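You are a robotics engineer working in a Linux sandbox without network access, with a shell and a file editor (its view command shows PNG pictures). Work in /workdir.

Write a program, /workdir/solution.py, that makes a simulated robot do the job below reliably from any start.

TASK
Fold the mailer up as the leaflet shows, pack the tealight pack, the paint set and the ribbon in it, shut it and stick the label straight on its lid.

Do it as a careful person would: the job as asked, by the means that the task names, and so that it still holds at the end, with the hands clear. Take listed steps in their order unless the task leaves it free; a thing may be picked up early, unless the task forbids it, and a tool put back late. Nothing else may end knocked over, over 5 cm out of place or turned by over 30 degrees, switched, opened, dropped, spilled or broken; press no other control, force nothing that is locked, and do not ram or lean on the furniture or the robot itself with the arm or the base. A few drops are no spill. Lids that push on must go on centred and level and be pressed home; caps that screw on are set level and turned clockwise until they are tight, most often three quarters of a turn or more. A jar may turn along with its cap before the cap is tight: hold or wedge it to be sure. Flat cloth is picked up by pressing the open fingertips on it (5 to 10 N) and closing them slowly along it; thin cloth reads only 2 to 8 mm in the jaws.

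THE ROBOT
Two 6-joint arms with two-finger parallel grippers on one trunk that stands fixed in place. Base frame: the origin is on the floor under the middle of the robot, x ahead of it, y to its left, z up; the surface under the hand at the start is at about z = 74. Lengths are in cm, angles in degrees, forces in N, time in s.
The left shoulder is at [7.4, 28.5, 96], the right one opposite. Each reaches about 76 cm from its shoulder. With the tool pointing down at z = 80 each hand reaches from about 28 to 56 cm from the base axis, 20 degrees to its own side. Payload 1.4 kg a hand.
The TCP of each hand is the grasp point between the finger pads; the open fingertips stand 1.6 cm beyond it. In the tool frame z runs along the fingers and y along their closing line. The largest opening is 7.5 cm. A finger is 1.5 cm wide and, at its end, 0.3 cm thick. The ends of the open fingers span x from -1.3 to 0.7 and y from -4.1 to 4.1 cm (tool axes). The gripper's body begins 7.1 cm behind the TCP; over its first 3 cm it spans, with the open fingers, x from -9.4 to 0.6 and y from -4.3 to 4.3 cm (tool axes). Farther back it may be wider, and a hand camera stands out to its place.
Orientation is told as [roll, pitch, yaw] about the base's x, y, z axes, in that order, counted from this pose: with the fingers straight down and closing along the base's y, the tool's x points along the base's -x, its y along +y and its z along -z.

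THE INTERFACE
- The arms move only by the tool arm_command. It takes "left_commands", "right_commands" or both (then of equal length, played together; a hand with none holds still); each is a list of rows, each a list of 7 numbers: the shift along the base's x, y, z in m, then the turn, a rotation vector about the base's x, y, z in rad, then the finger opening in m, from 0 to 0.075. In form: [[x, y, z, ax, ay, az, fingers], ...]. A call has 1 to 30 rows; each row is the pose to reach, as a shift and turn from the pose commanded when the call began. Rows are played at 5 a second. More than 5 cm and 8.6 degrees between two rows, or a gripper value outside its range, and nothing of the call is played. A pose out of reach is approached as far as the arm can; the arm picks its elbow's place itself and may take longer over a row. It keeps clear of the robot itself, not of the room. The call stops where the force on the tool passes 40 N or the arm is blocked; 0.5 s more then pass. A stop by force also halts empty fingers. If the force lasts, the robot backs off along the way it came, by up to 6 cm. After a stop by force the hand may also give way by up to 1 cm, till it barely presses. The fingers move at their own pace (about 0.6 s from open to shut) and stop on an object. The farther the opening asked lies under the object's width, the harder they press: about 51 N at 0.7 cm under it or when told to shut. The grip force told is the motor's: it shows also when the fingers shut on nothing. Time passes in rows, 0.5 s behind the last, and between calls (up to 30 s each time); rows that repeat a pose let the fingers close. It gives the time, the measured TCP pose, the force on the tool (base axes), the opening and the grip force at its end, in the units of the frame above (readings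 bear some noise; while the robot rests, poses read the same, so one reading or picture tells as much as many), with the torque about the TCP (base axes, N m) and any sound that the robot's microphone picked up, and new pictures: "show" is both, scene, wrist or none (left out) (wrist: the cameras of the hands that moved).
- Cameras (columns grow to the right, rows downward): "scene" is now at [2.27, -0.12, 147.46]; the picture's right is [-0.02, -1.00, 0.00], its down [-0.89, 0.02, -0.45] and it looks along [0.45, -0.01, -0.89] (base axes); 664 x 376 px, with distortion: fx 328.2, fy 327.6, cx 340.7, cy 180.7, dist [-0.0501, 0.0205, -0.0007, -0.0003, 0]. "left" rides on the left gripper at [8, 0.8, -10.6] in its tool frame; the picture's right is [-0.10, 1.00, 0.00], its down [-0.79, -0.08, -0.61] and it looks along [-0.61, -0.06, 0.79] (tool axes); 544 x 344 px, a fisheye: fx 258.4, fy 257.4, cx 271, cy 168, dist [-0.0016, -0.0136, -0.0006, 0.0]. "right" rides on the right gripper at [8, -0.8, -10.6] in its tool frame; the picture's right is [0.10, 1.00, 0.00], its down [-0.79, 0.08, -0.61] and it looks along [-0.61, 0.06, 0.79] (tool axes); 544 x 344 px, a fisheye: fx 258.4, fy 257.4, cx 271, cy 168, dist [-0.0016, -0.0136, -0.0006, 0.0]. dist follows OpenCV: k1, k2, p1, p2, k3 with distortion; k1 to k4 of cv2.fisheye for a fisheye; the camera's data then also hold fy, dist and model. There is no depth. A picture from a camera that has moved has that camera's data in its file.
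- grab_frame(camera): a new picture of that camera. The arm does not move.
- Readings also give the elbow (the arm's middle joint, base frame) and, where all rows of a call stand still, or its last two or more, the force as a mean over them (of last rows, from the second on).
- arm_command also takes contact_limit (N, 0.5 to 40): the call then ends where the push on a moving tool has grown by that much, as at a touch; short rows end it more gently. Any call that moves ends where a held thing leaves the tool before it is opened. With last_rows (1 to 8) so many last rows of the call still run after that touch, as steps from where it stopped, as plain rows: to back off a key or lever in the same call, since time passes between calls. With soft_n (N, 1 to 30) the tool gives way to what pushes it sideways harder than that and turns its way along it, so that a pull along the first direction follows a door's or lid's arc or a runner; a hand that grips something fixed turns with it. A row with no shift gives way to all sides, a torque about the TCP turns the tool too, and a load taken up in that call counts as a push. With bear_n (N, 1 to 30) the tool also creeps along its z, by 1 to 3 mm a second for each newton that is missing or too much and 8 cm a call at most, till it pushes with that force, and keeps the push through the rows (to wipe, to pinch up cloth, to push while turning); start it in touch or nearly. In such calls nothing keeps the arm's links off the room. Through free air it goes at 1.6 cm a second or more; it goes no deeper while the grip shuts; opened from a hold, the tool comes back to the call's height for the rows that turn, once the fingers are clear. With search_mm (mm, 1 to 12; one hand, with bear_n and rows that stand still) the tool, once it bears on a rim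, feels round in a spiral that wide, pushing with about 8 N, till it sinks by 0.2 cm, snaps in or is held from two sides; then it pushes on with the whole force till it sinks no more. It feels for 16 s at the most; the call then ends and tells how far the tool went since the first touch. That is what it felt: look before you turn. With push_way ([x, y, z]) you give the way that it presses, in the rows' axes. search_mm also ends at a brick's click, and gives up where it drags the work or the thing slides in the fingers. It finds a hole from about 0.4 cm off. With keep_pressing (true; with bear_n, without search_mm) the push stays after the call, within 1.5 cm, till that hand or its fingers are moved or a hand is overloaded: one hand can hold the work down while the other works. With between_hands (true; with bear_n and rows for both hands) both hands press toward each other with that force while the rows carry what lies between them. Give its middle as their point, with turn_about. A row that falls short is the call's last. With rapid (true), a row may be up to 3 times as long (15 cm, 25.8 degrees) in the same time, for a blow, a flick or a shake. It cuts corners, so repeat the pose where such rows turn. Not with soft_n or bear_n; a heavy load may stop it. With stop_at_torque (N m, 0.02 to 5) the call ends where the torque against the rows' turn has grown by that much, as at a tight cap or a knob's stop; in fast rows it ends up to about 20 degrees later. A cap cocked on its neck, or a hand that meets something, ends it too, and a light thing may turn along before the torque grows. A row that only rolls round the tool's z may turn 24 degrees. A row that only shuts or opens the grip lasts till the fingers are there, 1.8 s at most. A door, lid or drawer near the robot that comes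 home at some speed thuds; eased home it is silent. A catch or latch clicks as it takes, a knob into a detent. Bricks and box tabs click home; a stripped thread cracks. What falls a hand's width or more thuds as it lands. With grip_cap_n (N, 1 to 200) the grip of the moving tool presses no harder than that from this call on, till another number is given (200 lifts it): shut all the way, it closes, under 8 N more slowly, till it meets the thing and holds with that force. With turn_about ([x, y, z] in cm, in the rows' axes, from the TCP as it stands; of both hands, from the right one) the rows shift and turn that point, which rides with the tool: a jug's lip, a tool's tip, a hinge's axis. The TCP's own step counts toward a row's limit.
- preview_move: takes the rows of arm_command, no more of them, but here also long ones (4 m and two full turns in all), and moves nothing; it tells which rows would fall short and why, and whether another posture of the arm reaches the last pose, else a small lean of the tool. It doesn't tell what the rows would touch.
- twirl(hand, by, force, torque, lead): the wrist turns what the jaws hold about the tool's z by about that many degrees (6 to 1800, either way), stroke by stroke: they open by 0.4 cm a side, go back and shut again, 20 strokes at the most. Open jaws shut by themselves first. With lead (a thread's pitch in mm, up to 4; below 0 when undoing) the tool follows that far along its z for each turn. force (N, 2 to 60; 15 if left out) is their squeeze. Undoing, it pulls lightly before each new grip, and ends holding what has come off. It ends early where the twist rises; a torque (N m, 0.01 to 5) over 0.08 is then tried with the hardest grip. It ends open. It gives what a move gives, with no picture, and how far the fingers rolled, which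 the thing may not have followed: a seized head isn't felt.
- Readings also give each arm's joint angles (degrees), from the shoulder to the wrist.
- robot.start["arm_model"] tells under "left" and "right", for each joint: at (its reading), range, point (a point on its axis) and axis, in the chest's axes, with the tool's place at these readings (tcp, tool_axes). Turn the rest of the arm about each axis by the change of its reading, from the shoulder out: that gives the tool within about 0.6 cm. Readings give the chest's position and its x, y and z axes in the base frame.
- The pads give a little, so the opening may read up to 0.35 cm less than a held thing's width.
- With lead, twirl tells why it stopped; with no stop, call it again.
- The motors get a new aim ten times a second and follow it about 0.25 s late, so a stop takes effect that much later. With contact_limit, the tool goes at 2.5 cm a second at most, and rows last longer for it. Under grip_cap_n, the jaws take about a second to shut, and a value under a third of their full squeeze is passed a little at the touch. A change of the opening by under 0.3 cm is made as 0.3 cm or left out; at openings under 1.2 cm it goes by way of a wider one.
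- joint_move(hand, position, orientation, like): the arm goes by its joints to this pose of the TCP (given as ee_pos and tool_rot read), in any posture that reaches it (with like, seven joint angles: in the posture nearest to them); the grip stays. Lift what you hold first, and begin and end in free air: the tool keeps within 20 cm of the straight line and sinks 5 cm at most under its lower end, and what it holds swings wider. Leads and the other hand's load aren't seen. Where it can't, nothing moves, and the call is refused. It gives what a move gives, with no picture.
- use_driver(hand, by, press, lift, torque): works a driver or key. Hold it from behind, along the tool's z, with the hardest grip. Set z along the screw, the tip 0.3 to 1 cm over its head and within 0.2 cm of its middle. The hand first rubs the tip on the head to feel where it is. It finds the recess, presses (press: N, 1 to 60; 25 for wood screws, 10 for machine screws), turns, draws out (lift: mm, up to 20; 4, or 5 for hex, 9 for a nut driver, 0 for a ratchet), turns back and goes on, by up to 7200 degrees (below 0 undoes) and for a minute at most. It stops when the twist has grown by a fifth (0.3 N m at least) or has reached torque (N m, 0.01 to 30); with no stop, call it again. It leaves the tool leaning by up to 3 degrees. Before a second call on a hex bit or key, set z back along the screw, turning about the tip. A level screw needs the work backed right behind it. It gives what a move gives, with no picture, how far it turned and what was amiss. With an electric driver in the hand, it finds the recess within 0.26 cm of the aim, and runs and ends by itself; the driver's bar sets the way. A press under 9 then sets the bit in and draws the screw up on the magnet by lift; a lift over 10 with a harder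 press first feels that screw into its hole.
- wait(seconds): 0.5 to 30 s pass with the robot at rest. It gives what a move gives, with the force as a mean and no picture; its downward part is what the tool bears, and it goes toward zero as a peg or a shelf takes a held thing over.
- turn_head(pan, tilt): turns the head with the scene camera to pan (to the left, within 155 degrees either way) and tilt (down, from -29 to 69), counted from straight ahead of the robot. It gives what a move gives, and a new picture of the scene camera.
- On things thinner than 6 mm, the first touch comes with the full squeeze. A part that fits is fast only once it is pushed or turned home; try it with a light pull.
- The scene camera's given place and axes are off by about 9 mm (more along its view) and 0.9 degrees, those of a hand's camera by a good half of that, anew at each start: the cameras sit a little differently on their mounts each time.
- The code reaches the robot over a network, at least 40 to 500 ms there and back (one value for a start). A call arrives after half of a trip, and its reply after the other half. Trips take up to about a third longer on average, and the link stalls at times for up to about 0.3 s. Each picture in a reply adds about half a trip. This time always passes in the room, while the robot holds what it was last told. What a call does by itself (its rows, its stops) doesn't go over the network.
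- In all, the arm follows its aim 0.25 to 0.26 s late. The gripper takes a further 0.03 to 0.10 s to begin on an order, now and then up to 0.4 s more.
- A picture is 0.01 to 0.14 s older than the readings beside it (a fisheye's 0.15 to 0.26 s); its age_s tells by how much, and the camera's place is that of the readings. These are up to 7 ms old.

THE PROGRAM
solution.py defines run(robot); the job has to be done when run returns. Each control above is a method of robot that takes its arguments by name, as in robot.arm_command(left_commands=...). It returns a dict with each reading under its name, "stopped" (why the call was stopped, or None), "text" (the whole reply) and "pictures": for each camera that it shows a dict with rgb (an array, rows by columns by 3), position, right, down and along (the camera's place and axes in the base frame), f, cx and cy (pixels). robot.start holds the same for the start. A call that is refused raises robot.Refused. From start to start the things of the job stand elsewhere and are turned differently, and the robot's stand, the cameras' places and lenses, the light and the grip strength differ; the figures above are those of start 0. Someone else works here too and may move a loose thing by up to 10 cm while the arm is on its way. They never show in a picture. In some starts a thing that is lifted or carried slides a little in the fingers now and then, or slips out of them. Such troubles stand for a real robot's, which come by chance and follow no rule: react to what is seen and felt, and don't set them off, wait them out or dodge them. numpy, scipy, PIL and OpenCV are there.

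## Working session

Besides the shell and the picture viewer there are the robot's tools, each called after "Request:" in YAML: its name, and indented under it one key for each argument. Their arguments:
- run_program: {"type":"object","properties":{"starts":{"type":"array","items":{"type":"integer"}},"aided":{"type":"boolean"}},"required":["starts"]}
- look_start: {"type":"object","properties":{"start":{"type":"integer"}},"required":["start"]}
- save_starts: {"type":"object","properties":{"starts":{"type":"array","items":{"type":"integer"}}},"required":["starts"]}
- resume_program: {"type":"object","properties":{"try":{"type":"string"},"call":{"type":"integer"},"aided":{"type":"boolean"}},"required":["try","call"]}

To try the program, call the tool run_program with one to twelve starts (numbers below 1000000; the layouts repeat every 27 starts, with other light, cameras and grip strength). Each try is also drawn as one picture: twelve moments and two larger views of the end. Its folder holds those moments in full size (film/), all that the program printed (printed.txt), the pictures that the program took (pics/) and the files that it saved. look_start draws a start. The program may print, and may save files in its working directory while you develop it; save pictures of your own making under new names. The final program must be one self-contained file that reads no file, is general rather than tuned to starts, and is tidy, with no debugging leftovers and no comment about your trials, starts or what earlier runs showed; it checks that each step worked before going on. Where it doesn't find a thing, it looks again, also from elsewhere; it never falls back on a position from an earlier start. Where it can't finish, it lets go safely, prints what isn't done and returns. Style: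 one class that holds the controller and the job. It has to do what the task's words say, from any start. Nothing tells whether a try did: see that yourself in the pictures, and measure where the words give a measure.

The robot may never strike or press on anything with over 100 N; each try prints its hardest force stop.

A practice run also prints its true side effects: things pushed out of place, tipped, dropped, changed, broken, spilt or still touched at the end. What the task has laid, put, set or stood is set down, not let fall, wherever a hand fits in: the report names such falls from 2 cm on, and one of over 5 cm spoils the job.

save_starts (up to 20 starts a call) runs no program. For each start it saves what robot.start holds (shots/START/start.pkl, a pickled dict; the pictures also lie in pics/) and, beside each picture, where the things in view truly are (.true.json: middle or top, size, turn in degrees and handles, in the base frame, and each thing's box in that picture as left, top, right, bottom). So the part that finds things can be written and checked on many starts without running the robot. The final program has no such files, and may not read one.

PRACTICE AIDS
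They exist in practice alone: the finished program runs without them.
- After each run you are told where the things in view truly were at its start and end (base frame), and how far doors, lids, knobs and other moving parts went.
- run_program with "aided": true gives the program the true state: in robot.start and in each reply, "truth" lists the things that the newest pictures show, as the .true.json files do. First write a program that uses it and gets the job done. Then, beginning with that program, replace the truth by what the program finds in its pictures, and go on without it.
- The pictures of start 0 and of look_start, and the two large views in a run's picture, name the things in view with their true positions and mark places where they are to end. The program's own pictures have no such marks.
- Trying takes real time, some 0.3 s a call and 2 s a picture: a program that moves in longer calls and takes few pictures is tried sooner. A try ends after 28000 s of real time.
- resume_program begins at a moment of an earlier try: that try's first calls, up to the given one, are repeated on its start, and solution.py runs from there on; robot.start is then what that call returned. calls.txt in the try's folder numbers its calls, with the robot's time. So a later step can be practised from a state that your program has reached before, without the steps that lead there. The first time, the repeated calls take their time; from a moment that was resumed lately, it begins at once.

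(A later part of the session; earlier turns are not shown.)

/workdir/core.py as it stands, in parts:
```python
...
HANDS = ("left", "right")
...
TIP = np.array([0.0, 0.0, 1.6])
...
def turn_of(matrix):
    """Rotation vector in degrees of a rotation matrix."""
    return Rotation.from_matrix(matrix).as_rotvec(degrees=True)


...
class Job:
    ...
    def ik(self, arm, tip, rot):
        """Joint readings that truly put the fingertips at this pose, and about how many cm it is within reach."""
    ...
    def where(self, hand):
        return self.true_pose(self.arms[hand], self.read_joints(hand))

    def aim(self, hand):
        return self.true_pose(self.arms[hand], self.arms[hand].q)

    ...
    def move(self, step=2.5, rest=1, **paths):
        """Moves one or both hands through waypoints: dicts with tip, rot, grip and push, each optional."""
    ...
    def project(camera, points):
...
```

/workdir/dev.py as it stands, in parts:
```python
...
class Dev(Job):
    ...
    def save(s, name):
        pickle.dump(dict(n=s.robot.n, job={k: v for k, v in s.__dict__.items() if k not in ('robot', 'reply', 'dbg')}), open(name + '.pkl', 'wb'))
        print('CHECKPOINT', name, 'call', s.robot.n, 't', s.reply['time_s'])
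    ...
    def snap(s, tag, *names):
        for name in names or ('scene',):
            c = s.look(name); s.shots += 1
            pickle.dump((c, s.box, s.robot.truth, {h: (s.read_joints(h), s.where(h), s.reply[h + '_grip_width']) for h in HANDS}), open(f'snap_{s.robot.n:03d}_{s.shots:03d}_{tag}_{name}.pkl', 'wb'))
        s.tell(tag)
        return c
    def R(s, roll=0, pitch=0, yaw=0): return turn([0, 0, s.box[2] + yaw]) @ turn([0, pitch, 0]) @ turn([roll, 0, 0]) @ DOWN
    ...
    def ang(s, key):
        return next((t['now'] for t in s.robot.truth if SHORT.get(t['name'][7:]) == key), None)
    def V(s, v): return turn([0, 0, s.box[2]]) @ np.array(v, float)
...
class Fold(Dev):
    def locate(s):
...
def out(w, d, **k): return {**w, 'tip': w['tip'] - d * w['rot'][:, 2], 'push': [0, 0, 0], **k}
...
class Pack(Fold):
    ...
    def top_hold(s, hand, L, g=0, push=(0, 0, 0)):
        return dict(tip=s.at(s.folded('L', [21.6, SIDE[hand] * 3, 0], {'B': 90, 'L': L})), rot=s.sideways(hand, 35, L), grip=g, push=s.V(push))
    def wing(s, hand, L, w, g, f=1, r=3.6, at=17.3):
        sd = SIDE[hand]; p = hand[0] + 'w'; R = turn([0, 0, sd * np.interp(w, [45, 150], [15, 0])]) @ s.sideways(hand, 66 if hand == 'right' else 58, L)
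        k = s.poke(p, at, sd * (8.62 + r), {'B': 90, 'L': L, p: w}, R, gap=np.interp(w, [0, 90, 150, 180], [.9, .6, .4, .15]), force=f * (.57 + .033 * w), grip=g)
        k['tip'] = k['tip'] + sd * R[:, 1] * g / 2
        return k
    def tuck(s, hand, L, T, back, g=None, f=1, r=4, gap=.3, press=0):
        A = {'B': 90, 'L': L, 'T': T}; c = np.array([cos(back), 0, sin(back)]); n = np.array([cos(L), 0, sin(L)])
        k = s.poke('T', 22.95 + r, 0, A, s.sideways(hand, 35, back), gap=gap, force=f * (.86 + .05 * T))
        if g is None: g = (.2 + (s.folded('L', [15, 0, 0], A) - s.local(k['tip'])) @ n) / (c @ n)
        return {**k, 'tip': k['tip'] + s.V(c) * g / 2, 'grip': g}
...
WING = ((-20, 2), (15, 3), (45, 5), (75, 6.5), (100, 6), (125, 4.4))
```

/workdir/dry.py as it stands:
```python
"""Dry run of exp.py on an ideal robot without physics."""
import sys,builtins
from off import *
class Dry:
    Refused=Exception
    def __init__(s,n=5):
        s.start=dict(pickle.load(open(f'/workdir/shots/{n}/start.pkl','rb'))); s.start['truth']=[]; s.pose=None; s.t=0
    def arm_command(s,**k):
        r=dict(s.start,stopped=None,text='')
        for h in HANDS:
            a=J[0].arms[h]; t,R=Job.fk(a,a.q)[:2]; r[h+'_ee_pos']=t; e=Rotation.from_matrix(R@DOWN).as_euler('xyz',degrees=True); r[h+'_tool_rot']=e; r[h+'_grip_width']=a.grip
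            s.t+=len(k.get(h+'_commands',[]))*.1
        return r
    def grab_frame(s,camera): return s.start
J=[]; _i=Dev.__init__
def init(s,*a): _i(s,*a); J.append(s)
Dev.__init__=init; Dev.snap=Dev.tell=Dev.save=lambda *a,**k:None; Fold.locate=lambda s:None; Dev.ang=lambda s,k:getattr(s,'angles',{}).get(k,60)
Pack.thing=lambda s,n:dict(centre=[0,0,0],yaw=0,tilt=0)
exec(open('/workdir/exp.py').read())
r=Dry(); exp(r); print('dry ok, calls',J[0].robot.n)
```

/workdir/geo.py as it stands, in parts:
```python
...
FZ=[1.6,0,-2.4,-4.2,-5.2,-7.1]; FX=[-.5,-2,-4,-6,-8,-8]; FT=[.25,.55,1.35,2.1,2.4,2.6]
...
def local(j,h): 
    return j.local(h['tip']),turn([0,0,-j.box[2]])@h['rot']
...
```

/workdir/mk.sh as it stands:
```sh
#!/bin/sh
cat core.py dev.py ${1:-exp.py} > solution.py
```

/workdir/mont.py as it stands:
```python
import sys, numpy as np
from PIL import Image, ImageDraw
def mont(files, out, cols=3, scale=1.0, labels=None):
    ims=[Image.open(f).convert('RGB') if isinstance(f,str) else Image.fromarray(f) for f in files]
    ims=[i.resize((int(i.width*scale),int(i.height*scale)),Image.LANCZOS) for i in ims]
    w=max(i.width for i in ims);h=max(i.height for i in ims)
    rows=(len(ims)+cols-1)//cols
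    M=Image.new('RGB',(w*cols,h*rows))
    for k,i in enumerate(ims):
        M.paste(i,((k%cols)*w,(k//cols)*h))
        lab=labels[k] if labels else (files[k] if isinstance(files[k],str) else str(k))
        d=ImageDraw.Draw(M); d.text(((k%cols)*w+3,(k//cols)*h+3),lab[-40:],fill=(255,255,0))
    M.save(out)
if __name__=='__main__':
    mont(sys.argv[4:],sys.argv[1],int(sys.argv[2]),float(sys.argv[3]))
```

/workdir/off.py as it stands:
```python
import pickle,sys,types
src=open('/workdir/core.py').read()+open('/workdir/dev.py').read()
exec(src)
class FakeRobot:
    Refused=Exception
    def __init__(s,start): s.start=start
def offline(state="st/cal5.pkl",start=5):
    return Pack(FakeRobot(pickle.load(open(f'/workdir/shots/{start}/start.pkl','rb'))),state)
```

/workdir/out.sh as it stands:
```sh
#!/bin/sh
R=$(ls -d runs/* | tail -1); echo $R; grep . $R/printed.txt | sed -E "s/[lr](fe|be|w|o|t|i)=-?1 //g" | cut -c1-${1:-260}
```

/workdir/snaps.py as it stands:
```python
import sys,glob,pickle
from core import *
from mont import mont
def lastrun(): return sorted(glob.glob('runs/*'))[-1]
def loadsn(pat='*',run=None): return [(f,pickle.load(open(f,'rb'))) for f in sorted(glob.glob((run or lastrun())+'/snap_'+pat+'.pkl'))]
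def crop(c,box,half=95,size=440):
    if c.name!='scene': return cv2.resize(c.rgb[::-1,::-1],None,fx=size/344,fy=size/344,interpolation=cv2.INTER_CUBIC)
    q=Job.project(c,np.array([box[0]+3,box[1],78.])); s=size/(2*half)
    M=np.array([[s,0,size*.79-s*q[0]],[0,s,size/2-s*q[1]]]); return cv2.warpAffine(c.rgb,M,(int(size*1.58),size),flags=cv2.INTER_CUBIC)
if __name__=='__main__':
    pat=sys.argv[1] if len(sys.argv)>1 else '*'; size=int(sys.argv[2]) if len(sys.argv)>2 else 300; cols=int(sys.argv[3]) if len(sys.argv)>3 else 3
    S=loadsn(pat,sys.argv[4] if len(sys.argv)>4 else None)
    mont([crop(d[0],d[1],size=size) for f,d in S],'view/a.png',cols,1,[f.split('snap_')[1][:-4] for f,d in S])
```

Request:
resume_program:
  try: "042_start5"
  call: 305
  aided: true

```text
start 5: the program ran to its end; ended at 668 s after 35 calls; force stops 0; side effects: parcel flap is still touched; picture: runs/043_start5/film.png
truly, at the start (base frame, cm): mailer middle [42.6, -3.6, 74.1], turned -86.0 degrees; tealight pack middle [42.2, -40.5, 75.9], turned -73.0 degrees; mailer inside top [43.0, -3.6, 74.3], turned -86.0 degrees; paint set middle [50.9, -38.3, 75.9], turned -80.0 degrees; ribbon middle [59.6, -36.1, 75.8], turned -76.0 degrees; label middle [54.5, 31.0, 81.5], turned -90.0 degrees; mailer left front ear middle [33.0, 7.7, 74.1], turned to -0.0 degrees (shut 90.0, open 0.0); mailer front wall middle [33.8, -4.3, 74.1], turned to -0.0 degrees (shut 90.0, open 0.0); mailer left outer wall middle [41.6, 9.4, 74.1], turned to -0.0 degrees (shut 90.0, open 0.0); mailer left wall top middle [41.3, 12.8, 74.1], turned to 0.0 degrees (shut 90.0, open 0.0); mailer left inner wall middle [41.0, 16.3, 74.1], turned to 0.0 degrees (shut 90.0, open 0.0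); mailer left back ear middle [50.3, 9.0, 74.1], turned to 0.0 degrees (shut 90.0, open 0.0); mailer right front ear middle [34.9, -16.2, 74.1], turned to -0.0 degrees (shut 90.0, open 0.0); mailer back wall middle [51.4, -2.9, 74.1], turned to -0.0 degrees (shut 90.0, open 0.0); mailer right outer wall middle [43.6, -16.6, 74.1], turned to -0.0 degrees (shut 90.0, open 0.0); mailer right wall top middle [43.8, -20.0, 74.1], turned to 0.0 degrees (shut 90.0, open 0.0)
truly, at the end (base frame, cm): mailer middle [40.9, -4.3, 74.1], turned -92.0 degrees; tealight pack middle [39.7, 0.8, 75.3], turned -2.0 degrees; mailer tuck flap middle [33.6, -4.1, 85.4], turned to 4.7 degrees (shut 90.0, open 0.0); mailer lid middle [41.3, -4.4, 82.5], turned to 66.6 degrees (shut 90.0, open 0.0); mailer right wall top middle [40.5, -13.8, 80.5], turned to 80.9 degrees (shut 90.0, open 0.0); mailer left lid wing middle [40.8, 4.3, 80.4], turned to 92.3 degrees (shut 90.0, open 0.0); mailer left wall top middle [41.3, 5.2, 80.5], turned to 87.1 degrees (shut 90.0, open 0.0); mailer right lid wing middle [40.1, -12.5, 80.4], turned to 103.3 degrees (shut 90.0, open 0.0); mailer front wall middle [35.2, -4.1, 77.3], turned to 89.5 degrees (shut 90.0, open 0.0); mailer right outer wall middle [40.5, -14.2, 77.3], turned to 89.6 degrees (shut 90.0, open 0.0); mailer left front ear middle [38.1, 5.3, 77.2], turned to 89.5 degrees (shut 90.0, open 0.0); mailer left inner wall middle [41.3, 4.8, 77.4], turned to 92.2 degrees (shut 90.0, open 0.0); mailer left outer wall middle [41.3, 5.5, 77.3], turned to 89.6 degrees (shut 90.0, open 0.0); mailer left back ear middle [44.4, 5.0, 77.1], turned to 89.5 degrees (shut 90.0, open 0.0); mailer back wall middle [46.5, -4.6, 77.3], turned to 91.2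 degrees (shut 90.0, open 0.0); project board middle [50.9, -38.3, 74.4], turned -76.0 degrees
truly, parts that move: mailer left front ear turns from 90 (shut) to 0 (open) degrees: -0 at the start, -0 to 89.5 on the way, 89.5 at the end; mailer front wall turns from 90 (shut) to 0 (open) degrees: -0 at the start, -0 to 89.5 on the way, 89.5 at the end; mailer left outer wall turns from 90 (shut) to 0 (open) degrees: -0 at the start, -0 to 89.6 on the way, 89.6 at the end; mailer left wall top turns from 90 (shut) to 0 (open) degrees: 0 at the start, 0 to 87.2 on the way, 87.1 at the end; mailer left inner wall turns from 90 (shut) to 0 (open) degrees: 0 at the start, 0 to 92.2 on the way, 92.2 at the end; mailer left back ear turns from 90 (shut) to 0 (open) degrees: 0 at the start, 0 to 89.5 on the way, 89.5 at the end; mailer right front ear turns from 90 (shut) to 0 (open) degrees: -0 at the start, -0 to 89.6 on the way, 89.5 at the end; mailer back wall turns from 90 (shut) to 0 (open) degrees: -0 at the start, -0 to 91.2 on the way, 91.2 at the end
```

```bash
cd /workdir && cat > o.sh <<'E'
#!/bin/sh
./out.sh 400 | sed -E 's/[lr](fe|be|o|t|i)=-?[0-9]+ //g; s/B=(89|90) //; s/F=(89|90) //'
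E
chmod +x o.sh; ./o.sh; python3 snaps.py '*' 240 3
```

```text
runs/043_start5
[307] behind: B=91 lw=4 L=2 rw=172 T=-1 | 40.9 -5.2 74.1 -94.0 0 | L[8.79,12.3,12.17] F[0,2,0] g1.9 R[4.88,-6.83,11.55] F[-1,-2,4] g0.3
[308] w15: B=91 lw=22 L=3 rw=172 T=-1 | 40.8 -5.1 74.1 -93.0 0 | L[7.03,12.61,12.17] F[3,0,0] g3.0 R[4.83,-6.65,11.53] F[-2,-2,5] g0.3
[309] w45: B=91 lw=41 L=3 rw=172 T=-1 | 40.7 -5.1 74.2 -92.0 0 | L[6.18,12.3,12.19] F[4,1,-1] g5.0 R[4.78,-6.54,11.51] F[-2,-2,5] g0.3
[310] w75: lw=87 L=3 rw=172 T=-1 | 40.6 -5.1 74.1 -92.0 0 | L[4.86,10.72,11.89] F[-1,2,1] g6.5 R[4.72,-6.52,11.5] F[0,-3,6] g0.3
[311] w100: lw=120 L=3 rw=172 T=-1 | 40.7 -5.0 74.2 -93.0 0 | L[4.15,8.1,12.28] F[-2,0,0] g6.0 R[4.78,-6.52,11.52] F[-1,-1,5] g0.3
[312] w125: B=91 lw=147 L=3 rw=172 T=-1 | 40.8 -5.0 74.2 -93.0 0 | L[5.04,6.56,12.67] F[-1,2,0] g4.4 R[4.81,-6.53,11.51] F[0,-2,4] g0.3
[313] squeezed: B=91 lw=172 L=5 rw=172 T=1 | 41.1 -5.1 74.1 -92.0 0 | L[4.95,6.35,12.55] F[-2,4,3] g0.7 R[5.11,-6.58,11.49] F[0,-2,4] g0.3
[315] released: lw=92 L=4 rw=172 T=1 | 41.2 -5.1 74.1 -93.0 0 | L[5.14,14.63,11.58] F[0,0,-1] g6.6 R[5.13,-6.58,11.49] F[0,-2,4] g0.3
[318] behind T: B=91 lw=92 L=29 rw=172 T=1 | 41.4 -5.0 74.3 -94.0 1 | L[-0.43,0.12,19.94] F[-1,1,0] g0.0 R[3.09,-6.69,10.85] F[1,-1,3] g0.3
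[319] T20: B=91 lw=92 L=30 rw=172 T=9 | 41.2 -5.1 74.2 -93.0 0 | L[-1.05,0.08,19.34] F[2,1,2] g2.0 R[2.93,-6.59,10.76] F[0,-1,3] g0.3
[320] T60: B=91 lw=92 L=31 rw=172 T=16 | 40.9 -5.0 74.1 -92.0 0 | L[0.74,-0.22,18.02] F[1,1,8] g6.0 R[2.73,-6.53,10.72] F[-2,-1,4] g0.3
[321] T90: B=91 lw=92 L=31 rw=172 T=4 | 40.9 -5.0 74.1 -92.0 0 | L[3.09,-0.44,16.35] F[-1,0,7] g6.6 R[2.72,-6.52,10.72] F[1,-2,0] g0.3
[322] T105: B=91 lw=92 L=31 rw=172 T=4 | 41.0 -5.0 74.1 -92.0 0 | L[3.11,-0.25,16.19] F[-1,2,11] g6.0 R[2.74,-6.53,10.72] F[1,-1,1] g0.3
[323] T118: B=91 lw=92 L=31 rw=172 T=4 | 41.1 -5.0 74.1 -93.0 0 | L[2.24,-0.59,16.16] F[-1,3,9] g4.5 R[2.79,-6.54,10.72] F[-1,-1,2] g0.3
[325] V: B=91 lw=92 L=31 rw=172 T=4 | 41.1 -5.0 74.1 -93.0 0 | L[2.24,-0.59,16.16] F[-1,3,9] g4.5 R[2.79,-6.54,10.72] F[-1,-1,2] g0.3
CHECKPOINT vee call 325 t 644.8
[327] released: B=91 lw=92 L=42 rw=103 T=4 | 41.1 -5.0 74.1 -93.0 0 | L[0.65,-0.52,14.8] F[-1,1,3] g4.5 R[3.26,-14.7,11.36] F[-1,0,0] g6.5
[328] L45: B=91 lw=92 L=66 rw=103 T=4 | 41.6 -5.2 74.1 -91.0 0 | L[-1.39,-0.68,11.91] F[0,-2,1] g4.5 R[3.27,-14.71,11.36] F[0,0,0] g6.5
[329] L55: B=91 lw=92 L=77 rw=103 T=4 | 41.7 -5.2 74.1 -91.0 0 | L[-2.2,-0.63,10.27] F[1,0,1] g4.5 R[3.28,-14.71,11.36] F[0,0,1] g6.5
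[330] L62: B=91 lw=92 L=77 rw=104 T=4 | 42.7 -5.5 74.1 -88.0 0 | L[-1.59,-1.18,10.42] F[-1,0,6] g4.5 R[3.28,-14.72,11.36] F[-1,0,0] g6.5
[331] L68: B=91 lw=92 L=77 rw=104 T=4 | 43.2 -5.8 74.1 -86.0 0 | L[-1.45,-1.55,10.58] F[-1,1,4] g4.5 R[3.29,-14.72,11.36] F[-1,1,1] g6.5
[333] in: B=91 lw=92 L=77 rw=104 T=4 | 43.2 -5.8 74.1 -86.0 0 | L[-1.45,-1.55,10.58] F[-1,1,4] g4.5 R[3.29,-14.72,11.36] F[-1,1,1] g6.5
CHECKPOINT tucked call 333 t 655.4
[334] P70: B=91 lw=92 L=77 rw=105 T=4 | 42.4 -5.8 76.9 -86.0 29 | L[-4.21,-1.61,9.15] F[-1,-2,3] g6.0 R[3.3,-14.73,11.37] F[0,1,1] g6.5
[335] P75: B=91 lw=92 L=77 rw=105 T=4 | 42.3 -5.4 75.9 -86.0 18 | L[-4.27,-0.75,8.92] F[1,0,4] g7.5 R[3.31,-14.73,11.37] F[-1,0,0] g6.5
[336] P85: B=91 lw=92 L=78 rw=105 T=10 | 42.4 -5.4 75.8 -86.0 17 | L[-4.21,-0.88,8.6] F[0,1,12] g7.5 R[3.31,-14.74,11.37] F[0,1,0] g6.5
[337] P90: B=91 lw=92 L=78 rw=107 T=12 | 42.4 -5.4 75.7 -86.0 16 | L[-4.21,-0.81,8.31] F[-1,4,17] g7.5 R[3.33,-14.75,11.37] F[0,0,1] g6.5
[340] off: B=91 lw=92 L=67 rw=103 T=5 | 40.9 -4.3 74.1 -92.0 0 | L[-5.37,4.28,13.08] F[1,-1,0] g7.5 R[3.34,-14.76,11.37] F[0,0,1] g6.5
CHECKPOINT shut call 340 t 666.6
```

View /workdir/view/a.png

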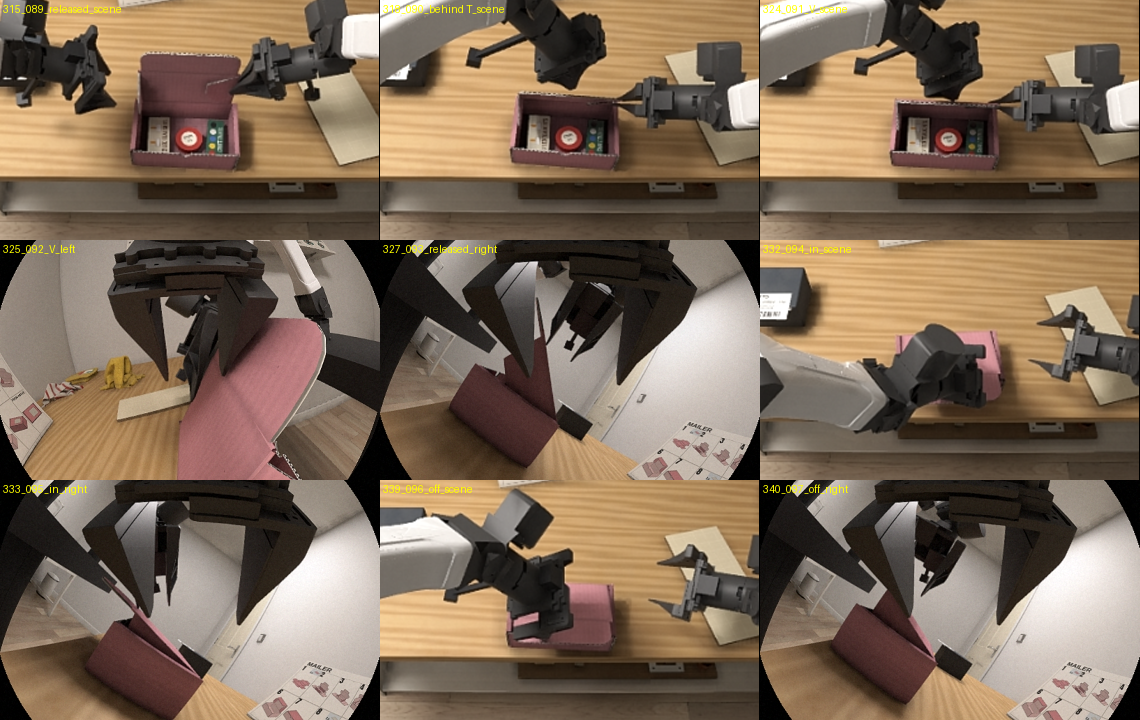

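```bash
cd /workdir && sed -n '318,323p' runs/043_start5/calls.txt | cut -c1-420; cat > t2.py <<'E'
from geo import *
from snaps import loadsn
j=offline('runs/043_start5/vee.pkl')
for T,g in ((-20,0),(20,2),(60,6),(90,6.5),(105,6),(118,None)):
    k=j.tuck('left',30,T,0,g); print(T,j.local(k['tip']),k['push'],j.ik(j.arms['left'],k['tip'],k['rot']))
for f,d in loadsn('*_V_left')+loadsn('*behind*'):
    q,(t,R),g=d[3]['left']; print(q,j.local(t),turn_of(R@k['rot'].T))
    for t in d[2]:
        if 'tuck' in t['name'] or t['name']=='mailer lid': print(t)
print(j.arms['left'].q)
E
python3 t2.py
```

```text
318 636.2 s grab_frame
319 637.8 s arm_command
320 639.5 s arm_command
321 641.6 s arm_command
322 643.0 s arm_command
323 644.8 s arm_command
-20 [-0.29 -0.   19.99] [ 0.14 -0.    0.02] (array([ 40.45,  32.88,  70.26,  50.06,  62.08, -48.73]), np.float64(6.221601445802719))
20 [-1.76  0.   18.8 ] [-1.2   0.01 -1.42] (array([ 41.71,  30.01,  77.44,  45.18,  62.61, -47.45]), np.float64(7.848924799562212))
60 [-0.89 -0.   16.3 ] [ 0.    0.   -3.86] (array([ 41.  ,  32.32,  79.57,  41.06,  62.31, -48.17]), np.float64(8.3648708944203))
90 [-0.25 -0.   14.26] [ 2.68 -0.03 -4.64] (array([ 40.5 ,  34.36,  81.03,  37.79,  62.1 , -48.68]), np.float64(8.727410343529428))
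105 [ 0.07  0.   13.38] [ 4.32 -0.04 -4.32] (array([ 40.24,  35.41,  81.37,  36.52,  62.  , -48.94]), np.float64(8.813152176275736))
118 [-0.03  0.   12.77] [ 5.73 -0.06 -3.58] (array([ 40.33,  35.57,  82.55,  35.13,  62.03, -48.85]), np.float64(9.111250643808908))
[ 39.29  32.96  81.05  32.87  62.3  -49.06] [ 2.24 -0.59 16.16] [-3.89 -5.2   0.93]
{'name': 'mailer tuck flap', 'centre': [39.1, -4.9, 92.0], 'handles': [[37.9, -4.8, 93.6]], 'moves': 'turns', 'axis': [-0.05, -1.0, 0.0], 'pivot': [40.7, -5.0, 89.7], 'now': 4.0, 'shut_open': [90.0, 0.0]}
{'name': 'mailer lid', 'centre': [43.6, -5.1, 85.1], 'moves': 'turns', 'axis': [-0.05, -1.0, 0.0], 'pivot': [46.6, -5.3, 80.4], 'now': 31.3, 'shut_open': [90.0, 0.0]}
[ 40.37  32.51  70.97  49.83  61.86 -48.81] [-0.43  0.12 19.94] [-0.09  0.16 -0.08]
{'name': 'mailer tuck flap', 'centre': [39.9, -5.2, 92.5], 'handles': [[38.9, -5.2, 94.2]], 'moves': 'turns', 'axis': [-0.07, -1.0, -0.02], 'pivot': [41.4, -5.3, 90.1], 'now': 1.0, 'shut_open': [90.0, 0.0]}
{'name': 'mailer lid', 'centre': [44.1, -5.4, 85.4], 'moves': 'turns', 'axis': [-0.07, -1.0, -0.02], 'pivot': [46.9, -5.5, 80.6], 'now': 28.8, 'shut_open': [90.0, 0.0]}
[ 40.33  35.57  82.55  35.13  62.03 -48.85]
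```

```bash
cd /workdir && cp exp.py exp_lid.py; cat > exp.py <<'E'
def exp(robot):
    j = Pack(robot, '/workdir/st/wing1.pkl'); j.show = HANDS
    H = lambda L, P=4, **k: {**j.wing('right', L, 180, 0, f=0, r=2.4), 'push': [0, 0, -P], **k}
    side = lambda w, d, **k: dict(w, tip=w['tip'] + j.V([0, d, 0]), **k)
    w = j.top_hold('left', 5, 6); l = j.wing('left', 5, -20, 2, 0)
    j.move(right=H(5), left=w, rest=2); j.move(left=[side(w, 14), side(l, 6), l] + [j.wing('left', 5, w, g) for w, g in WING[1:]])
    j.move(left=j.wing('left', 5, 180, 0, f=0, r=2.4), rest=3)
    j.move(left=[j.wing('left', 5, 125, 4.4, 0), j.wing('left', 5, 100, 6, 0), j.wing('left', 5, 60, 6.5, 0), side(j.wing('left', 5, 60, 6.5, 0), 3)])
    t = j.tuck('left', 30, -20, 0, 0, 0)
    j.move(right=H(30), left=side(t, 16)); j.move(left=t); j.snap('behind T', 'right'); j.save('behindT')
    for T in (10, 25, 40, 55, 70, 85): j.move(left=j.tuck('left', 30, T, 0, 0, r=4.6), rest=2); j.snap('T%d' % T, 'right'); print(j.reply['left_torque'], j.reply['right_torque'])
    j.snap('end', 'scene', 'left')
E
python3 dry.py >/dev/null && ./mk.sh
```

```text
(no output)
```

Request:
resume_program:
  try: "042_start5"
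  call: 305
  aided: true

```text
start 5: the program ran to its end; ended at 643 s after 21 calls; force stops 0; side effects: parcel lid is still touched; parcel flap is still touched; parcel right dust is still touched; picture: runs/044_start5/film.png
truly, at the start (base frame, cm): mailer middle [42.6, -3.6, 74.1], turned -86.0 degrees; tealight pack middle [42.2, -40.5, 75.9], turned -73.0 degrees; mailer inside top [43.0, -3.6, 74.3], turned -86.0 degrees; paint set middle [50.9, -38.3, 75.9], turned -80.0 degrees; ribbon middle [59.6, -36.1, 75.8], turned -76.0 degrees; label middle [54.5, 31.0, 81.5], turned -90.0 degrees; mailer left front ear middle [33.0, 7.7, 74.1], turned to -0.0 degrees (shut 90.0, open 0.0); mailer front wall middle [33.8, -4.3, 74.1], turned to -0.0 degrees (shut 90.0, open 0.0); mailer left outer wall middle [41.6, 9.4, 74.1], turned to -0.0 degrees (shut 90.0, open 0.0); mailer left wall top middle [41.3, 12.8, 74.1], turned to 0.0 degrees (shut 90.0, open 0.0); mailer left inner wall middle [41.0, 16.3, 74.1], turned to 0.0 degrees (shut 90.0, open 0.0); mailer left back ear middle [50.3, 9.0, 74.1], turned to 0.0 degrees (shut 90.0, open 0.0); mailer right front ear middle [34.9, -16.2, 74.1], turned to -0.0 degrees (shut 90.0, open 0.0); mailer back wall middle [51.4, -2.9, 74.1], turned to -0.0 degrees (shut 90.0, open 0.0); mailer right outer wall middle [43.6, -16.6, 74.1], turned to -0.0 degrees (shut 90.0, open 0.0); mailer right wall top middle [43.8, -20.0, 74.1], turned to 0.0 degrees (shut 90.0, open 0.0)
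truly, at the end (base frame, cm): mailer middle [41.1, -5.1, 74.1], turned -93.0 degrees; tealight pack middle [41.5, -0.1, 75.3], turned -1.0 degrees; mailer inside top [41.5, -5.1, 74.3], turned -93.0 degrees; paint set middle [40.6, -11.2, 75.3], turned -6.0 degrees; ribbon middle [40.8, -6.0, 75.2], turned -72.0 degrees; label middle [54.5, 31.0, 81.5], turned -90.0 degrees; mailer tuck flap middle [39.2, -5.0, 92.1], turned to 1.6 degrees (shut 90.0, open 0.0); mailer right lid wing middle [43.1, -11.6, 85.0], turned to 172.0 degrees (shut 90.0, open 0.0); mailer right wall top middle [40.6, -14.6, 80.5], turned to 80.9 degrees (shut 90.0, open 0.0); mailer lid middle [43.7, -5.2, 85.1], turned to 30.9 degrees (shut 90.0, open 0.0); mailer right inner wall middle [40.7, -14.2, 77.5], turned to 98.4 degrees (shut 90.0, open 0.0); mailer right outer wall middle [40.6, -14.9, 77.3], turned to 89.6 degrees (shut 90.0, open 0.0); mailer right front ear middle [37.5, -14.5, 77.2], turned to 89.5 degrees (shut 90.0, open 0.0); mailer left lid wing middle [42.1, 3.4, 83.9], turned to 92.7 degrees (shut 90.0, open 0.0); mailer back wall middle [46.7, -5.4, 77.3], turned to 91.2 degrees (shut 90.0, open 0.0); mailer front wall middle [35.4, -4.8, 77.3], turned to 89.5 degrees (shut 90.0, open 0.0)
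truly, parts that move: mailer left front ear turns from 90 (shut) to 0 (open) degrees: -0 at the start, -0 to -0 on the way, -0 at the end; mailer front wall turns from 90 (shut) to 0 (open) degrees: -0 at the start, -0 to 89.5 on the way, 89.5 at the end; mailer left outer wall turns from 90 (shut) to 0 (open) degrees: -0 at the start, -0 to 89.6 on the way, 89.6 at the end; mailer left wall top turns from 90 (shut) to 0 (open) degrees: 0 at the start, 0 to 87.2 on the way, 87.1 at the end; mailer left inner wall turns from 90 (shut) to 0 (open) degrees: 0 at the start, 0 to 92.2 on the way, 92.2 at the end; mailer left back ear turns from 90 (shut) to 0 (open) degrees: 0 at the start, 0 to 0 on the way, 0 at the end; mailer right front ear turns from 90 (shut) to 0 (open) degrees: -0 at the start, -0 to 89.5 on the way, 89.5 at the end; mailer back wall turns from 90 (shut) to 0 (open) degrees: -0 at the start, -0 to 91.2 on the way, 91.2 at the end
```

```bash
cd /workdir && ./o.sh; python3 snaps.py '*' 240 3
```

```text
runs/044_start5
[312] behind T: B=91 lw=93 L=29 rw=172 T=1 | 41.4 -5.2 74.2 -94.0 1 | L[-0.43,0.15,19.98] F[-1,1,0] g0.0 R[3.14,-6.75,10.87] F[2,-1,3] g0.3
CHECKPOINT behindT call 312 t 630.1
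[314] T10: B=91 lw=93 L=29 rw=172 T=6 | 41.3 -5.1 74.2 -93.0 0 | L[-1.86,0.11,19.61] F[3,-1,2] g0.0 R[3.0,-6.64,10.8] F[1,-1,2] g0.3
[-0.02, -0.04, 0.02] [-0.21, -0.11, 0.1]
[316] T25: B=91 lw=93 L=30 rw=172 T=9 | 41.2 -5.1 74.2 -93.0 0 | L[-2.27,0.11,19.33] F[3,0,2] g0.0 R[2.96,-6.62,10.77] F[0,-1,2] g0.3
[-0.02, -0.07, -0.03] [-0.26, -0.23, 0.15]
[318] T40: B=91 lw=93 L=30 rw=172 T=13 | 41.2 -5.2 74.1 -93.0 0 | L[-2.53,-0.01,18.85] F[3,0,4] g0.0 R[2.91,-6.6,10.75] F[-1,-2,2] g0.3
[0.0, -0.03, -0.04] [-0.16, -0.37, 0.22]
[320] T55: B=91 lw=93 L=31 rw=172 T=12 | 41.2 -5.2 74.1 -93.0 0 | L[-2.08,-0.4,18.19] F[3,0,5] g0.0 R[2.89,-6.6,10.73] F[-2,-1,3] g0.3
[-0.02, -0.02, 0.01] [-0.21, -0.49, 0.14]
[322] T70: B=91 lw=93 L=31 rw=172 T=8 | 41.2 -5.2 74.1 -93.0 0 | L[-1.3,-0.68,17.37] F[3,-1,6] g0.0 R[2.87,-6.6,10.72] F[-2,-2,2] g0.3
[0.01, -0.03, 0.01] [-0.19, -0.45, 0.16]
[324] T85: B=91 lw=93 L=31 rw=172 T=2 | 41.1 -5.1 74.1 -93.0 0 | L[-0.24,-0.68,16.15] F[3,0,4] g0.0 R[2.86,-6.59,10.72] F[-1,0,2] g0.3
[-0.05, -0.02, 0.0] [-0.15, -0.37, 0.19]
[326] end: B=91 lw=93 L=31 rw=172 T=2 | 41.1 -5.1 74.1 -93.0 0 | L[-0.24,-0.68,16.15] F[3,0,4] g0.0 R[2.86,-6.59,10.72] F[-1,0,2] g0.3
```

View /workdir/view/a.png

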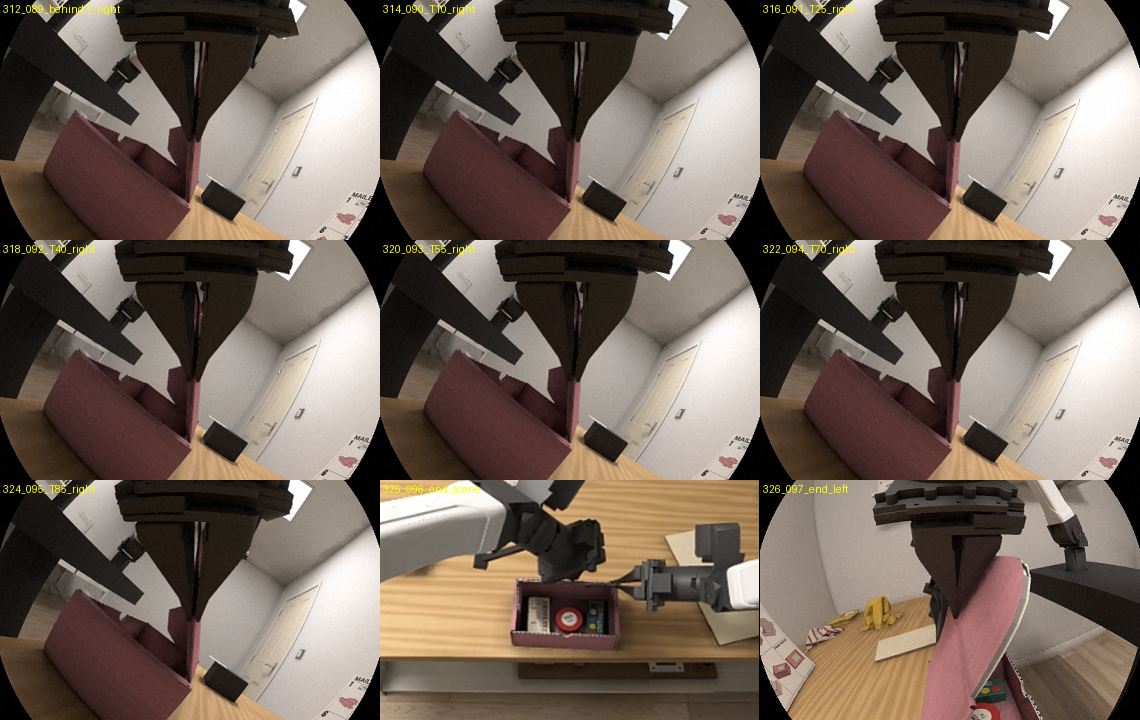

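```bash
cd /workdir && cat > t2.py <<'E'
from geo import *
from snaps import loadsn
from mont import mont
ims=[]
for f,d in loadsn('*squeezed_scene','runs/042_start5')+loadsn('*released_scene','runs/043_start5'):
    c=d[0]; q,(t,R),g=d[3]['right']; s=7; p0=Job.project(c,t)
    M=np.array([[s,0,250-s*p0[0]],[0,s,330-s*p0[1]]]); im=cv2.warpAffine((255*(c.rgb/255)**.6).astype(np.uint8),M,(680,520),flags=cv2.INTER_CUBIC)
    P=lambda p:(Job.project(c,p)*s+M[:,2]).round().astype(np.int32)
    for sg in (1,-1):
        o=[(.65,sg*g/2,1.6)]+[(x,sg*g/2,z) for x,z in zip(FX,FZ)]+[(.65,sg*g/2,-7.1)]
        cv2.polylines(im,[P((np.array(o)-TIP)@R.T+t)],True,(0,255,0))
    ims.append(im)
mont(ims,'view/a.png',2)
E
python3 t2.py
```

```text
(no output)
```

View /workdir/view/a.png

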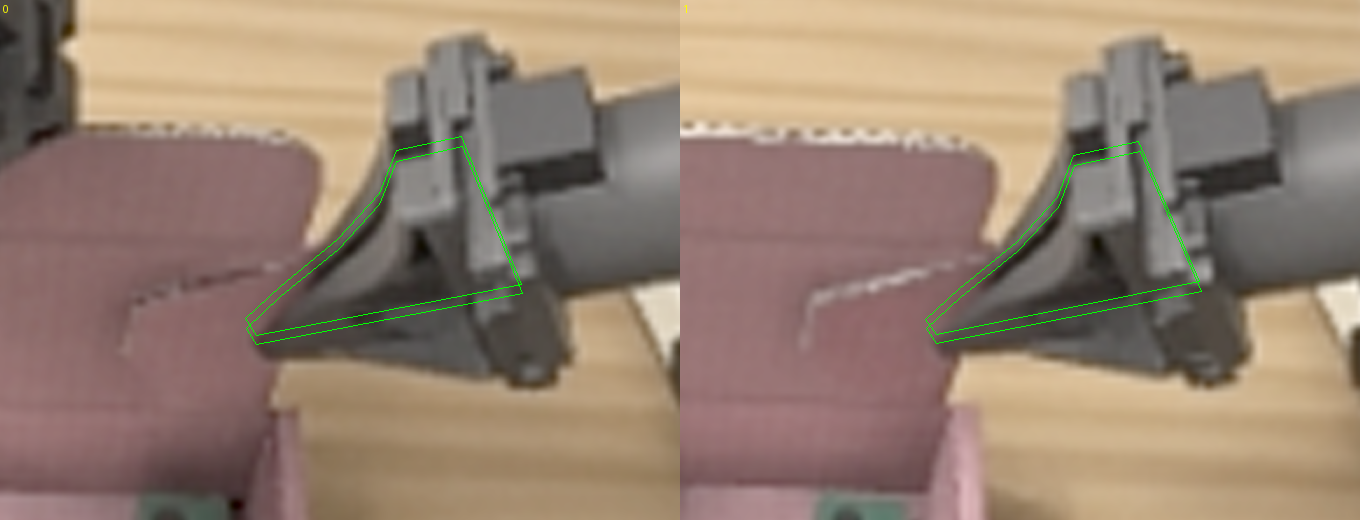

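```bash
cd /workdir && cp runs/044_start5/behindT.pkl st/; cat > exp.py <<'E'
def exp(robot):
    j = Pack(robot, '/workdir/st/behindT.pkl'); j.show = HANDS; j.snap('0', 'right'); j.locate()
    T = 5
    for f in (3, 5, 7, 9, 11, 13, 15, 17, 19):
        L = j.ang('L'); k = j.tuck('left', L, T + 5, 0, 0, f=f / (.86 + .05 * (T + 5)), r=4.6)
        j.move(left=k, rest=3); j.snap('f%d' % f, 'right'); T = j.ang('T'); print('   err', (j.where('left')[0] - k['tip']).round(2))
        if T > 100: break
    j.snap('end', 'scene', 'left')
E
python3 dry.py >/dev/null && ./mk.sh
```

```text
Traceback (most recent call last):
  File "/workdir/dry.py", line 20, in <module>
    r=Dry(); exp(r); print('dry ok, calls',J[0].robot.n)
             ~~~^^^
  File "<string>", line 6, in exp
  File "<string>", line 205, in move
  File "<string>", line 190, in leg
  File "<string>", line 187, in straight
off.Failed: the left hand can't reach [49. -6. 96.] -1.0 [ 34.  63.  13.  80.  60. -55.]
```

```bash
cd /workdir && sed -i "s/L = j.ang('L');/L = 30;/; s/T = j.ang('T');/T = j.ang('T') or T;/" exp.py && ./mk.sh
```

```text
(no output)
```

Request:
resume_program:
  try: "044_start5"
  call: 312
  aided: true

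```text
start 5: the program ran to its end; ended at 650 s after 19 calls; force stops 0; side effects: parcel lid is still touched; parcel right dust is still touched; parcel flap is still touched; picture: runs/045_start5/film.png
truly, at the start (base frame, cm): mailer middle [42.6, -3.6, 74.1], turned -86.0 degrees; tealight pack middle [42.2, -40.5, 75.9], turned -73.0 degrees; mailer inside top [43.0, -3.6, 74.3], turned -86.0 degrees; paint set middle [50.9, -38.3, 75.9], turned -80.0 degrees; ribbon middle [59.6, -36.1, 75.8], turned -76.0 degrees; label middle [54.5, 31.0, 81.5], turned -90.0 degrees; mailer left front ear middle [33.0, 7.7, 74.1], turned to -0.0 degrees (shut 90.0, open 0.0); mailer front wall middle [33.8, -4.3, 74.1], turned to -0.0 degrees (shut 90.0, open 0.0); mailer left outer wall middle [41.6, 9.4, 74.1], turned to -0.0 degrees (shut 90.0, open 0.0); mailer left wall top middle [41.3, 12.8, 74.1], turned to 0.0 degrees (shut 90.0, open 0.0); mailer left inner wall middle [41.0, 16.3, 74.1], turned to 0.0 degrees (shut 90.0, open 0.0); mailer left back ear middle [50.3, 9.0, 74.1], turned to 0.0 degrees (shut 90.0, open 0.0); mailer right front ear middle [34.9, -16.2, 74.1], turned to -0.0 degrees (shut 90.0, open 0.0); mailer back wall middle [51.4, -2.9, 74.1], turned to -0.0 degrees (shut 90.0, open 0.0); mailer right outer wall middle [43.6, -16.6, 74.1], turned to -0.0 degrees (shut 90.0, open 0.0); mailer right wall top middle [43.8, -20.0, 74.1], turned to 0.0 degrees (shut 90.0, open 0.0)
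truly, at the end (base frame, cm): mailer middle [42.0, -4.7, 74.1], turned -98.0 degrees; tealight pack middle [42.7, 0.3, 75.3], turned -7.0 degrees; mailer inside top [42.4, -4.7, 74.3], turned -98.0 degrees; paint set middle [40.8, -10.7, 75.3], turned -12.0 degrees; ribbon middle [41.5, -5.5, 75.2], turned -78.0 degrees; label middle [54.5, 31.0, 81.5], turned -90.0 degrees; mailer right lid wing middle [43.4, -11.4, 85.0], turned to 172.0 degrees (shut 90.0, open 0.0); mailer right wall top middle [40.6, -14.1, 80.5], turned to 80.9 degrees (shut 90.0, open 0.0); mailer tuck flap middle [39.8, -4.4, 88.0], turned to 101.4 degrees (shut 90.0, open 0.0); mailer left lid wing middle [43.9, 3.7, 84.0], turned to 92.6 degrees (shut 90.0, open 0.0); mailer front wall middle [36.3, -3.9, 77.3], turned to 89.5 degrees (shut 90.0, open 0.0); mailer right inner wall middle [40.6, -13.7, 77.5], turned to 98.4 degrees (shut 90.0, open 0.0); mailer right outer wall middle [40.5, -14.4, 77.3], turned to 89.6 degrees (shut 90.0, open 0.0); mailer left wall top middle [43.3, 4.7, 80.5], turned to 87.1 degrees (shut 90.0, open 0.0); mailer lid middle [44.7, -5.1, 85.2], turned to 29.4 degrees (shut 90.0, open 0.0); mailer left inner wall middle [43.3, 4.4, 77.4], turned to 92.2 degrees (shut 90.0, open 0.0)
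truly, parts that move: mailer left front ear turns from 90 (shut) to 0 (open) degrees: -0 at the start, -0 to -0 on the way, -0 at the end; mailer front wall turns from 90 (shut) to 0 (open) degrees: -0 at the start, -0 to 89.5 on the way, 89.5 at the end; mailer left outer wall turns from 90 (shut) to 0 (open) degrees: -0 at the start, -0 to 89.6 on the way, 89.6 at the end; mailer left wall top turns from 90 (shut) to 0 (open) degrees: 0 at the start, 0 to 87.2 on the way, 87.1 at the end; mailer left inner wall turns from 90 (shut) to 0 (open) degrees: 0 at the start, 0 to 92.2 on the way, 92.2 at the end; mailer left back ear turns from 90 (shut) to 0 (open) degrees: 0 at the start, 0 to 0 on the way, 0 at the end; mailer right front ear turns from 90 (shut) to 0 (open) degrees: -0 at the start, -0 to -0 on the way, -0 at the end; mailer back wall turns from 90 (shut) to 0 (open) degrees: -0 at the start, -0 to 91.2 on the way, 91.2 at the end
```

```bash
cd /workdir && ./o.sh
```

```text
runs/045_start5
[313] 0: B=91 lw=93 L=29 rw=172 T=1 | 41.4 -5.2 74.2 -94.0 1 | L[-0.43,0.16,19.97] F[-2,1,0] g0.0 R[3.15,-6.73,10.87] F[2,-1,2] g0.3
[315] f3: B=91 lw=93 L=30 rw=172 T=6 | 41.1 -5.0 74.1 -93.0 0 | L[-2.79,-0.13,19.26] F[3,-2,2] g0.0 R[2.42,-7.23,10.8] F[1,-1,3] g0.3
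   err [-0.18 -0.12 -0.46]
[317] f5: B=91 lw=93 L=30 rw=172 T=10 | 41.1 -5.0 74.1 -93.0 0 | L[-3.22,-0.12,18.99] F[5,-2,3] g0.0 R[2.38,-7.22,10.78] F[-1,-1,3] g0.3
   err [-0.56 -0.08 -0.69]
[319] f7: B=91 lw=93 L=31 rw=172 T=14 | 40.8 -4.8 74.1 -92.0 0 | L[-3.99,0.07,18.7] F[4,-2,3] g0.0 R[2.17,-7.11,10.74] F[-2,-1,2] g0.3
   err [-1.06  0.14 -0.77]
[321] f9: B=91 lw=93 L=31 rw=172 T=21 | 40.8 -4.8 74.1 -92.0 0 | L[-4.56,0.1,18.27] F[5,-1,4] g0.0 R[2.11,-7.08,10.69] F[0,-1,2] g0.3
   err [-1.41  0.2  -1.  ]
[323] f11: B=91 lw=93 L=31 rw=172 T=46 | 40.6 -4.7 74.1 -91.0 0 | L[-6.0,0.54,16.93] F[3,-2,5] g0.0 R[2.0,-6.97,10.69] F[-1,0,2] g0.3
   err [-2.44  0.71 -1.92]
[325] f13: B=91 lw=93 L=30 rw=172 T=60 | 40.7 -4.6 74.2 -92.0 0 | L[-8.53,2.99,13.18] F[-1,1,2] g0.0 R[2.1,-6.98,10.75] F[1,0,3] g0.3
   err [-3.92  3.27 -3.83]
[327] f15: lw=93 L=30 rw=172 T=80 | 41.0 -4.6 74.1 -94.0 0 | L[-7.98,3.8,10.63] F[-2,-1,2] g0.0 R[2.2,-7.0,10.76] F[2,1,2] g0.3
   err [-3.21  4.03 -5.25]
[329] f17: lw=93 L=29 rw=172 T=101 | 41.9 -4.7 74.1 -98.0 0 | L[-5.03,4.3,8.71] F[-3,-1,2] g0.0 R[2.59,-7.19,10.77] F[2,2,1] g0.3
   err [-0.53  4.35 -5.65]
[331] end: lw=93 L=29 rw=172 T=101 | 42.0 -4.7 74.1 -98.0 0 | L[-5.03,4.3,8.71] F[-3,-1,2] g0.0 R[2.59,-7.19,10.77] F[2,2,1] g0.3
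```

```bash
cd /workdir && cat > exp.py <<'E'
def exp(robot):
    j = Pack(robot, '/workdir/st/behindT.pkl'); j.show = HANDS; j.snap('0', 'right'); j.locate()
    k = j.aim('right'); j.move(right=dict(tip=k[0] + j.V([-.35, 0, -.2]), grip=1.2), rest=3); j.snap('loose', 'right')
    for T in (10, 25, 40, 55, 70, 85, 100): j.move(left=j.tuck('left', 30, T, 0, 0, r=4.4), rest=2); j.snap('T%d' % T, 'right')
    j.snap('end', 'scene', 'left')
E
python3 dry.py && ./mk.sh
```

```text
dry ok, calls 320
```

Request:
resume_program:
  try: "044_start5"
  call: 312
  aided: true

```text
start 5: the program ran to its end; ended at 648 s after 19 calls; force stops 0; side effects: parcel lid is still touched; parcel right dust is still touched; picture: runs/046_start5/film.png
truly, at the start (base frame, cm): mailer middle [42.6, -3.6, 74.1], turned -86.0 degrees; tealight pack middle [42.2, -40.5, 75.9], turned -73.0 degrees; mailer inside top [43.0, -3.6, 74.3], turned -86.0 degrees; paint set middle [50.9, -38.3, 75.9], turned -80.0 degrees; ribbon middle [59.6, -36.1, 75.8], turned -76.0 degrees; label middle [54.5, 31.0, 81.5], turned -90.0 degrees; mailer left front ear middle [33.0, 7.7, 74.1], turned to -0.0 degrees (shut 90.0, open 0.0); mailer front wall middle [33.8, -4.3, 74.1], turned to -0.0 degrees (shut 90.0, open 0.0); mailer left outer wall middle [41.6, 9.4, 74.1], turned to -0.0 degrees (shut 90.0, open 0.0); mailer left wall top middle [41.3, 12.8, 74.1], turned to 0.0 degrees (shut 90.0, open 0.0); mailer left inner wall middle [41.0, 16.3, 74.1], turned to 0.0 degrees (shut 90.0, open 0.0); mailer left back ear middle [50.3, 9.0, 74.1], turned to 0.0 degrees (shut 90.0, open 0.0); mailer right front ear middle [34.9, -16.2, 74.1], turned to -0.0 degrees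 (shut 90.0, open 0.0); mailer back wall middle [51.4, -2.9, 74.1], turned to -0.0 degrees (shut 90.0, open 0.0); mailer right outer wall middle [43.6, -16.6, 74.1], turned to -0.0 degrees (shut 90.0, open 0.0); mailer right wall top middle [43.8, -20.0, 74.1], turned to 0.0 degrees (shut 90.0, open 0.0)
truly, at the end (base frame, cm): mailer middle [41.0, -5.2, 74.2], turned -95.0 degrees; tealight pack middle [41.6, 0.0, 75.3], turned -3.0 degrees; mailer inside top [41.4, -5.2, 74.3], turned -95.0 degrees; paint set middle [40.4, -11.3, 75.3], turned -8.0 degrees; ribbon middle [40.8, -6.1, 75.2], turned -74.0 degrees; mailer tuck flap middle [37.3, -4.9, 90.7], turned to 1.5 degrees (shut 90.0, open 0.0); mailer right lid wing middle [41.5, -11.8, 83.9], turned to 154.4 degrees (shut 90.0, open 0.0); mailer right wall top middle [40.2, -14.6, 80.5], turned to 80.9 degrees (shut 90.0, open 0.0); mailer lid middle [42.9, -5.3, 84.5], turned to 41.0 degrees (shut 90.0, open 0.0); mailer right inner wall middle [40.2, -14.3, 77.5], turned to 98.4 degrees (shut 90.0, open 0.0); mailer right outer wall middle [40.2, -15.0, 77.3], turned to 89.6 degrees (shut 90.0, open 0.0); mailer left lid wing middle [41.8, 3.4, 83.0], turned to 92.6 degrees (shut 90.0, open 0.0); mailer back wall middle [46.6, -5.6, 77.3], turned to 90.8 degrees (shut 90.0, open 0.0); mailer left wall top middle [41.8, 4.3, 80.5], turned to 87.1 degrees (shut 90.0, open 0.0); mailer front wall middle [35.3, -4.7, 77.3], turned to 89.5 degrees (shut 90.0, open 0.0); mailer left inner wall middle [41.7, 3.9, 77.4], turned to 92.2 degrees (shut 90.0, open 0.0)
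truly, parts that move: mailer left front ear turns from 90 (shut) to 0 (open) degrees: -0 at the start, -0 to -0 on the way, -0 at the end; mailer front wall turns from 90 (shut) to 0 (open) degrees: -0 at the start, -0 to 89.5 on the way, 89.5 at the end; mailer left outer wall turns from 90 (shut) to 0 (open) degrees: -0 at the start, -0 to -0 on the way, -0 at the end; mailer left wall top turns from 90 (shut) to 0 (open) degrees: 0 at the start, 0 to 87.1 on the way, 87.1 at the end; mailer left inner wall turns from 90 (shut) to 0 (open) degrees: 0 at the start, 0 to 92.2 on the way, 92.2 at the end; mailer left back ear turns from 90 (shut) to 0 (open) degrees: 0 at the start, 0 to 0 on the way, 0 at the end; mailer right front ear turns from 90 (shut) to 0 (open) degrees: -0 at the start, -0 to -0 on the way, -0 at the end; mailer back wall turns from 90 (shut) to 0 (open) degrees: -0 at the start, -0 to 91.2 on the way, 90.8 at the end
```

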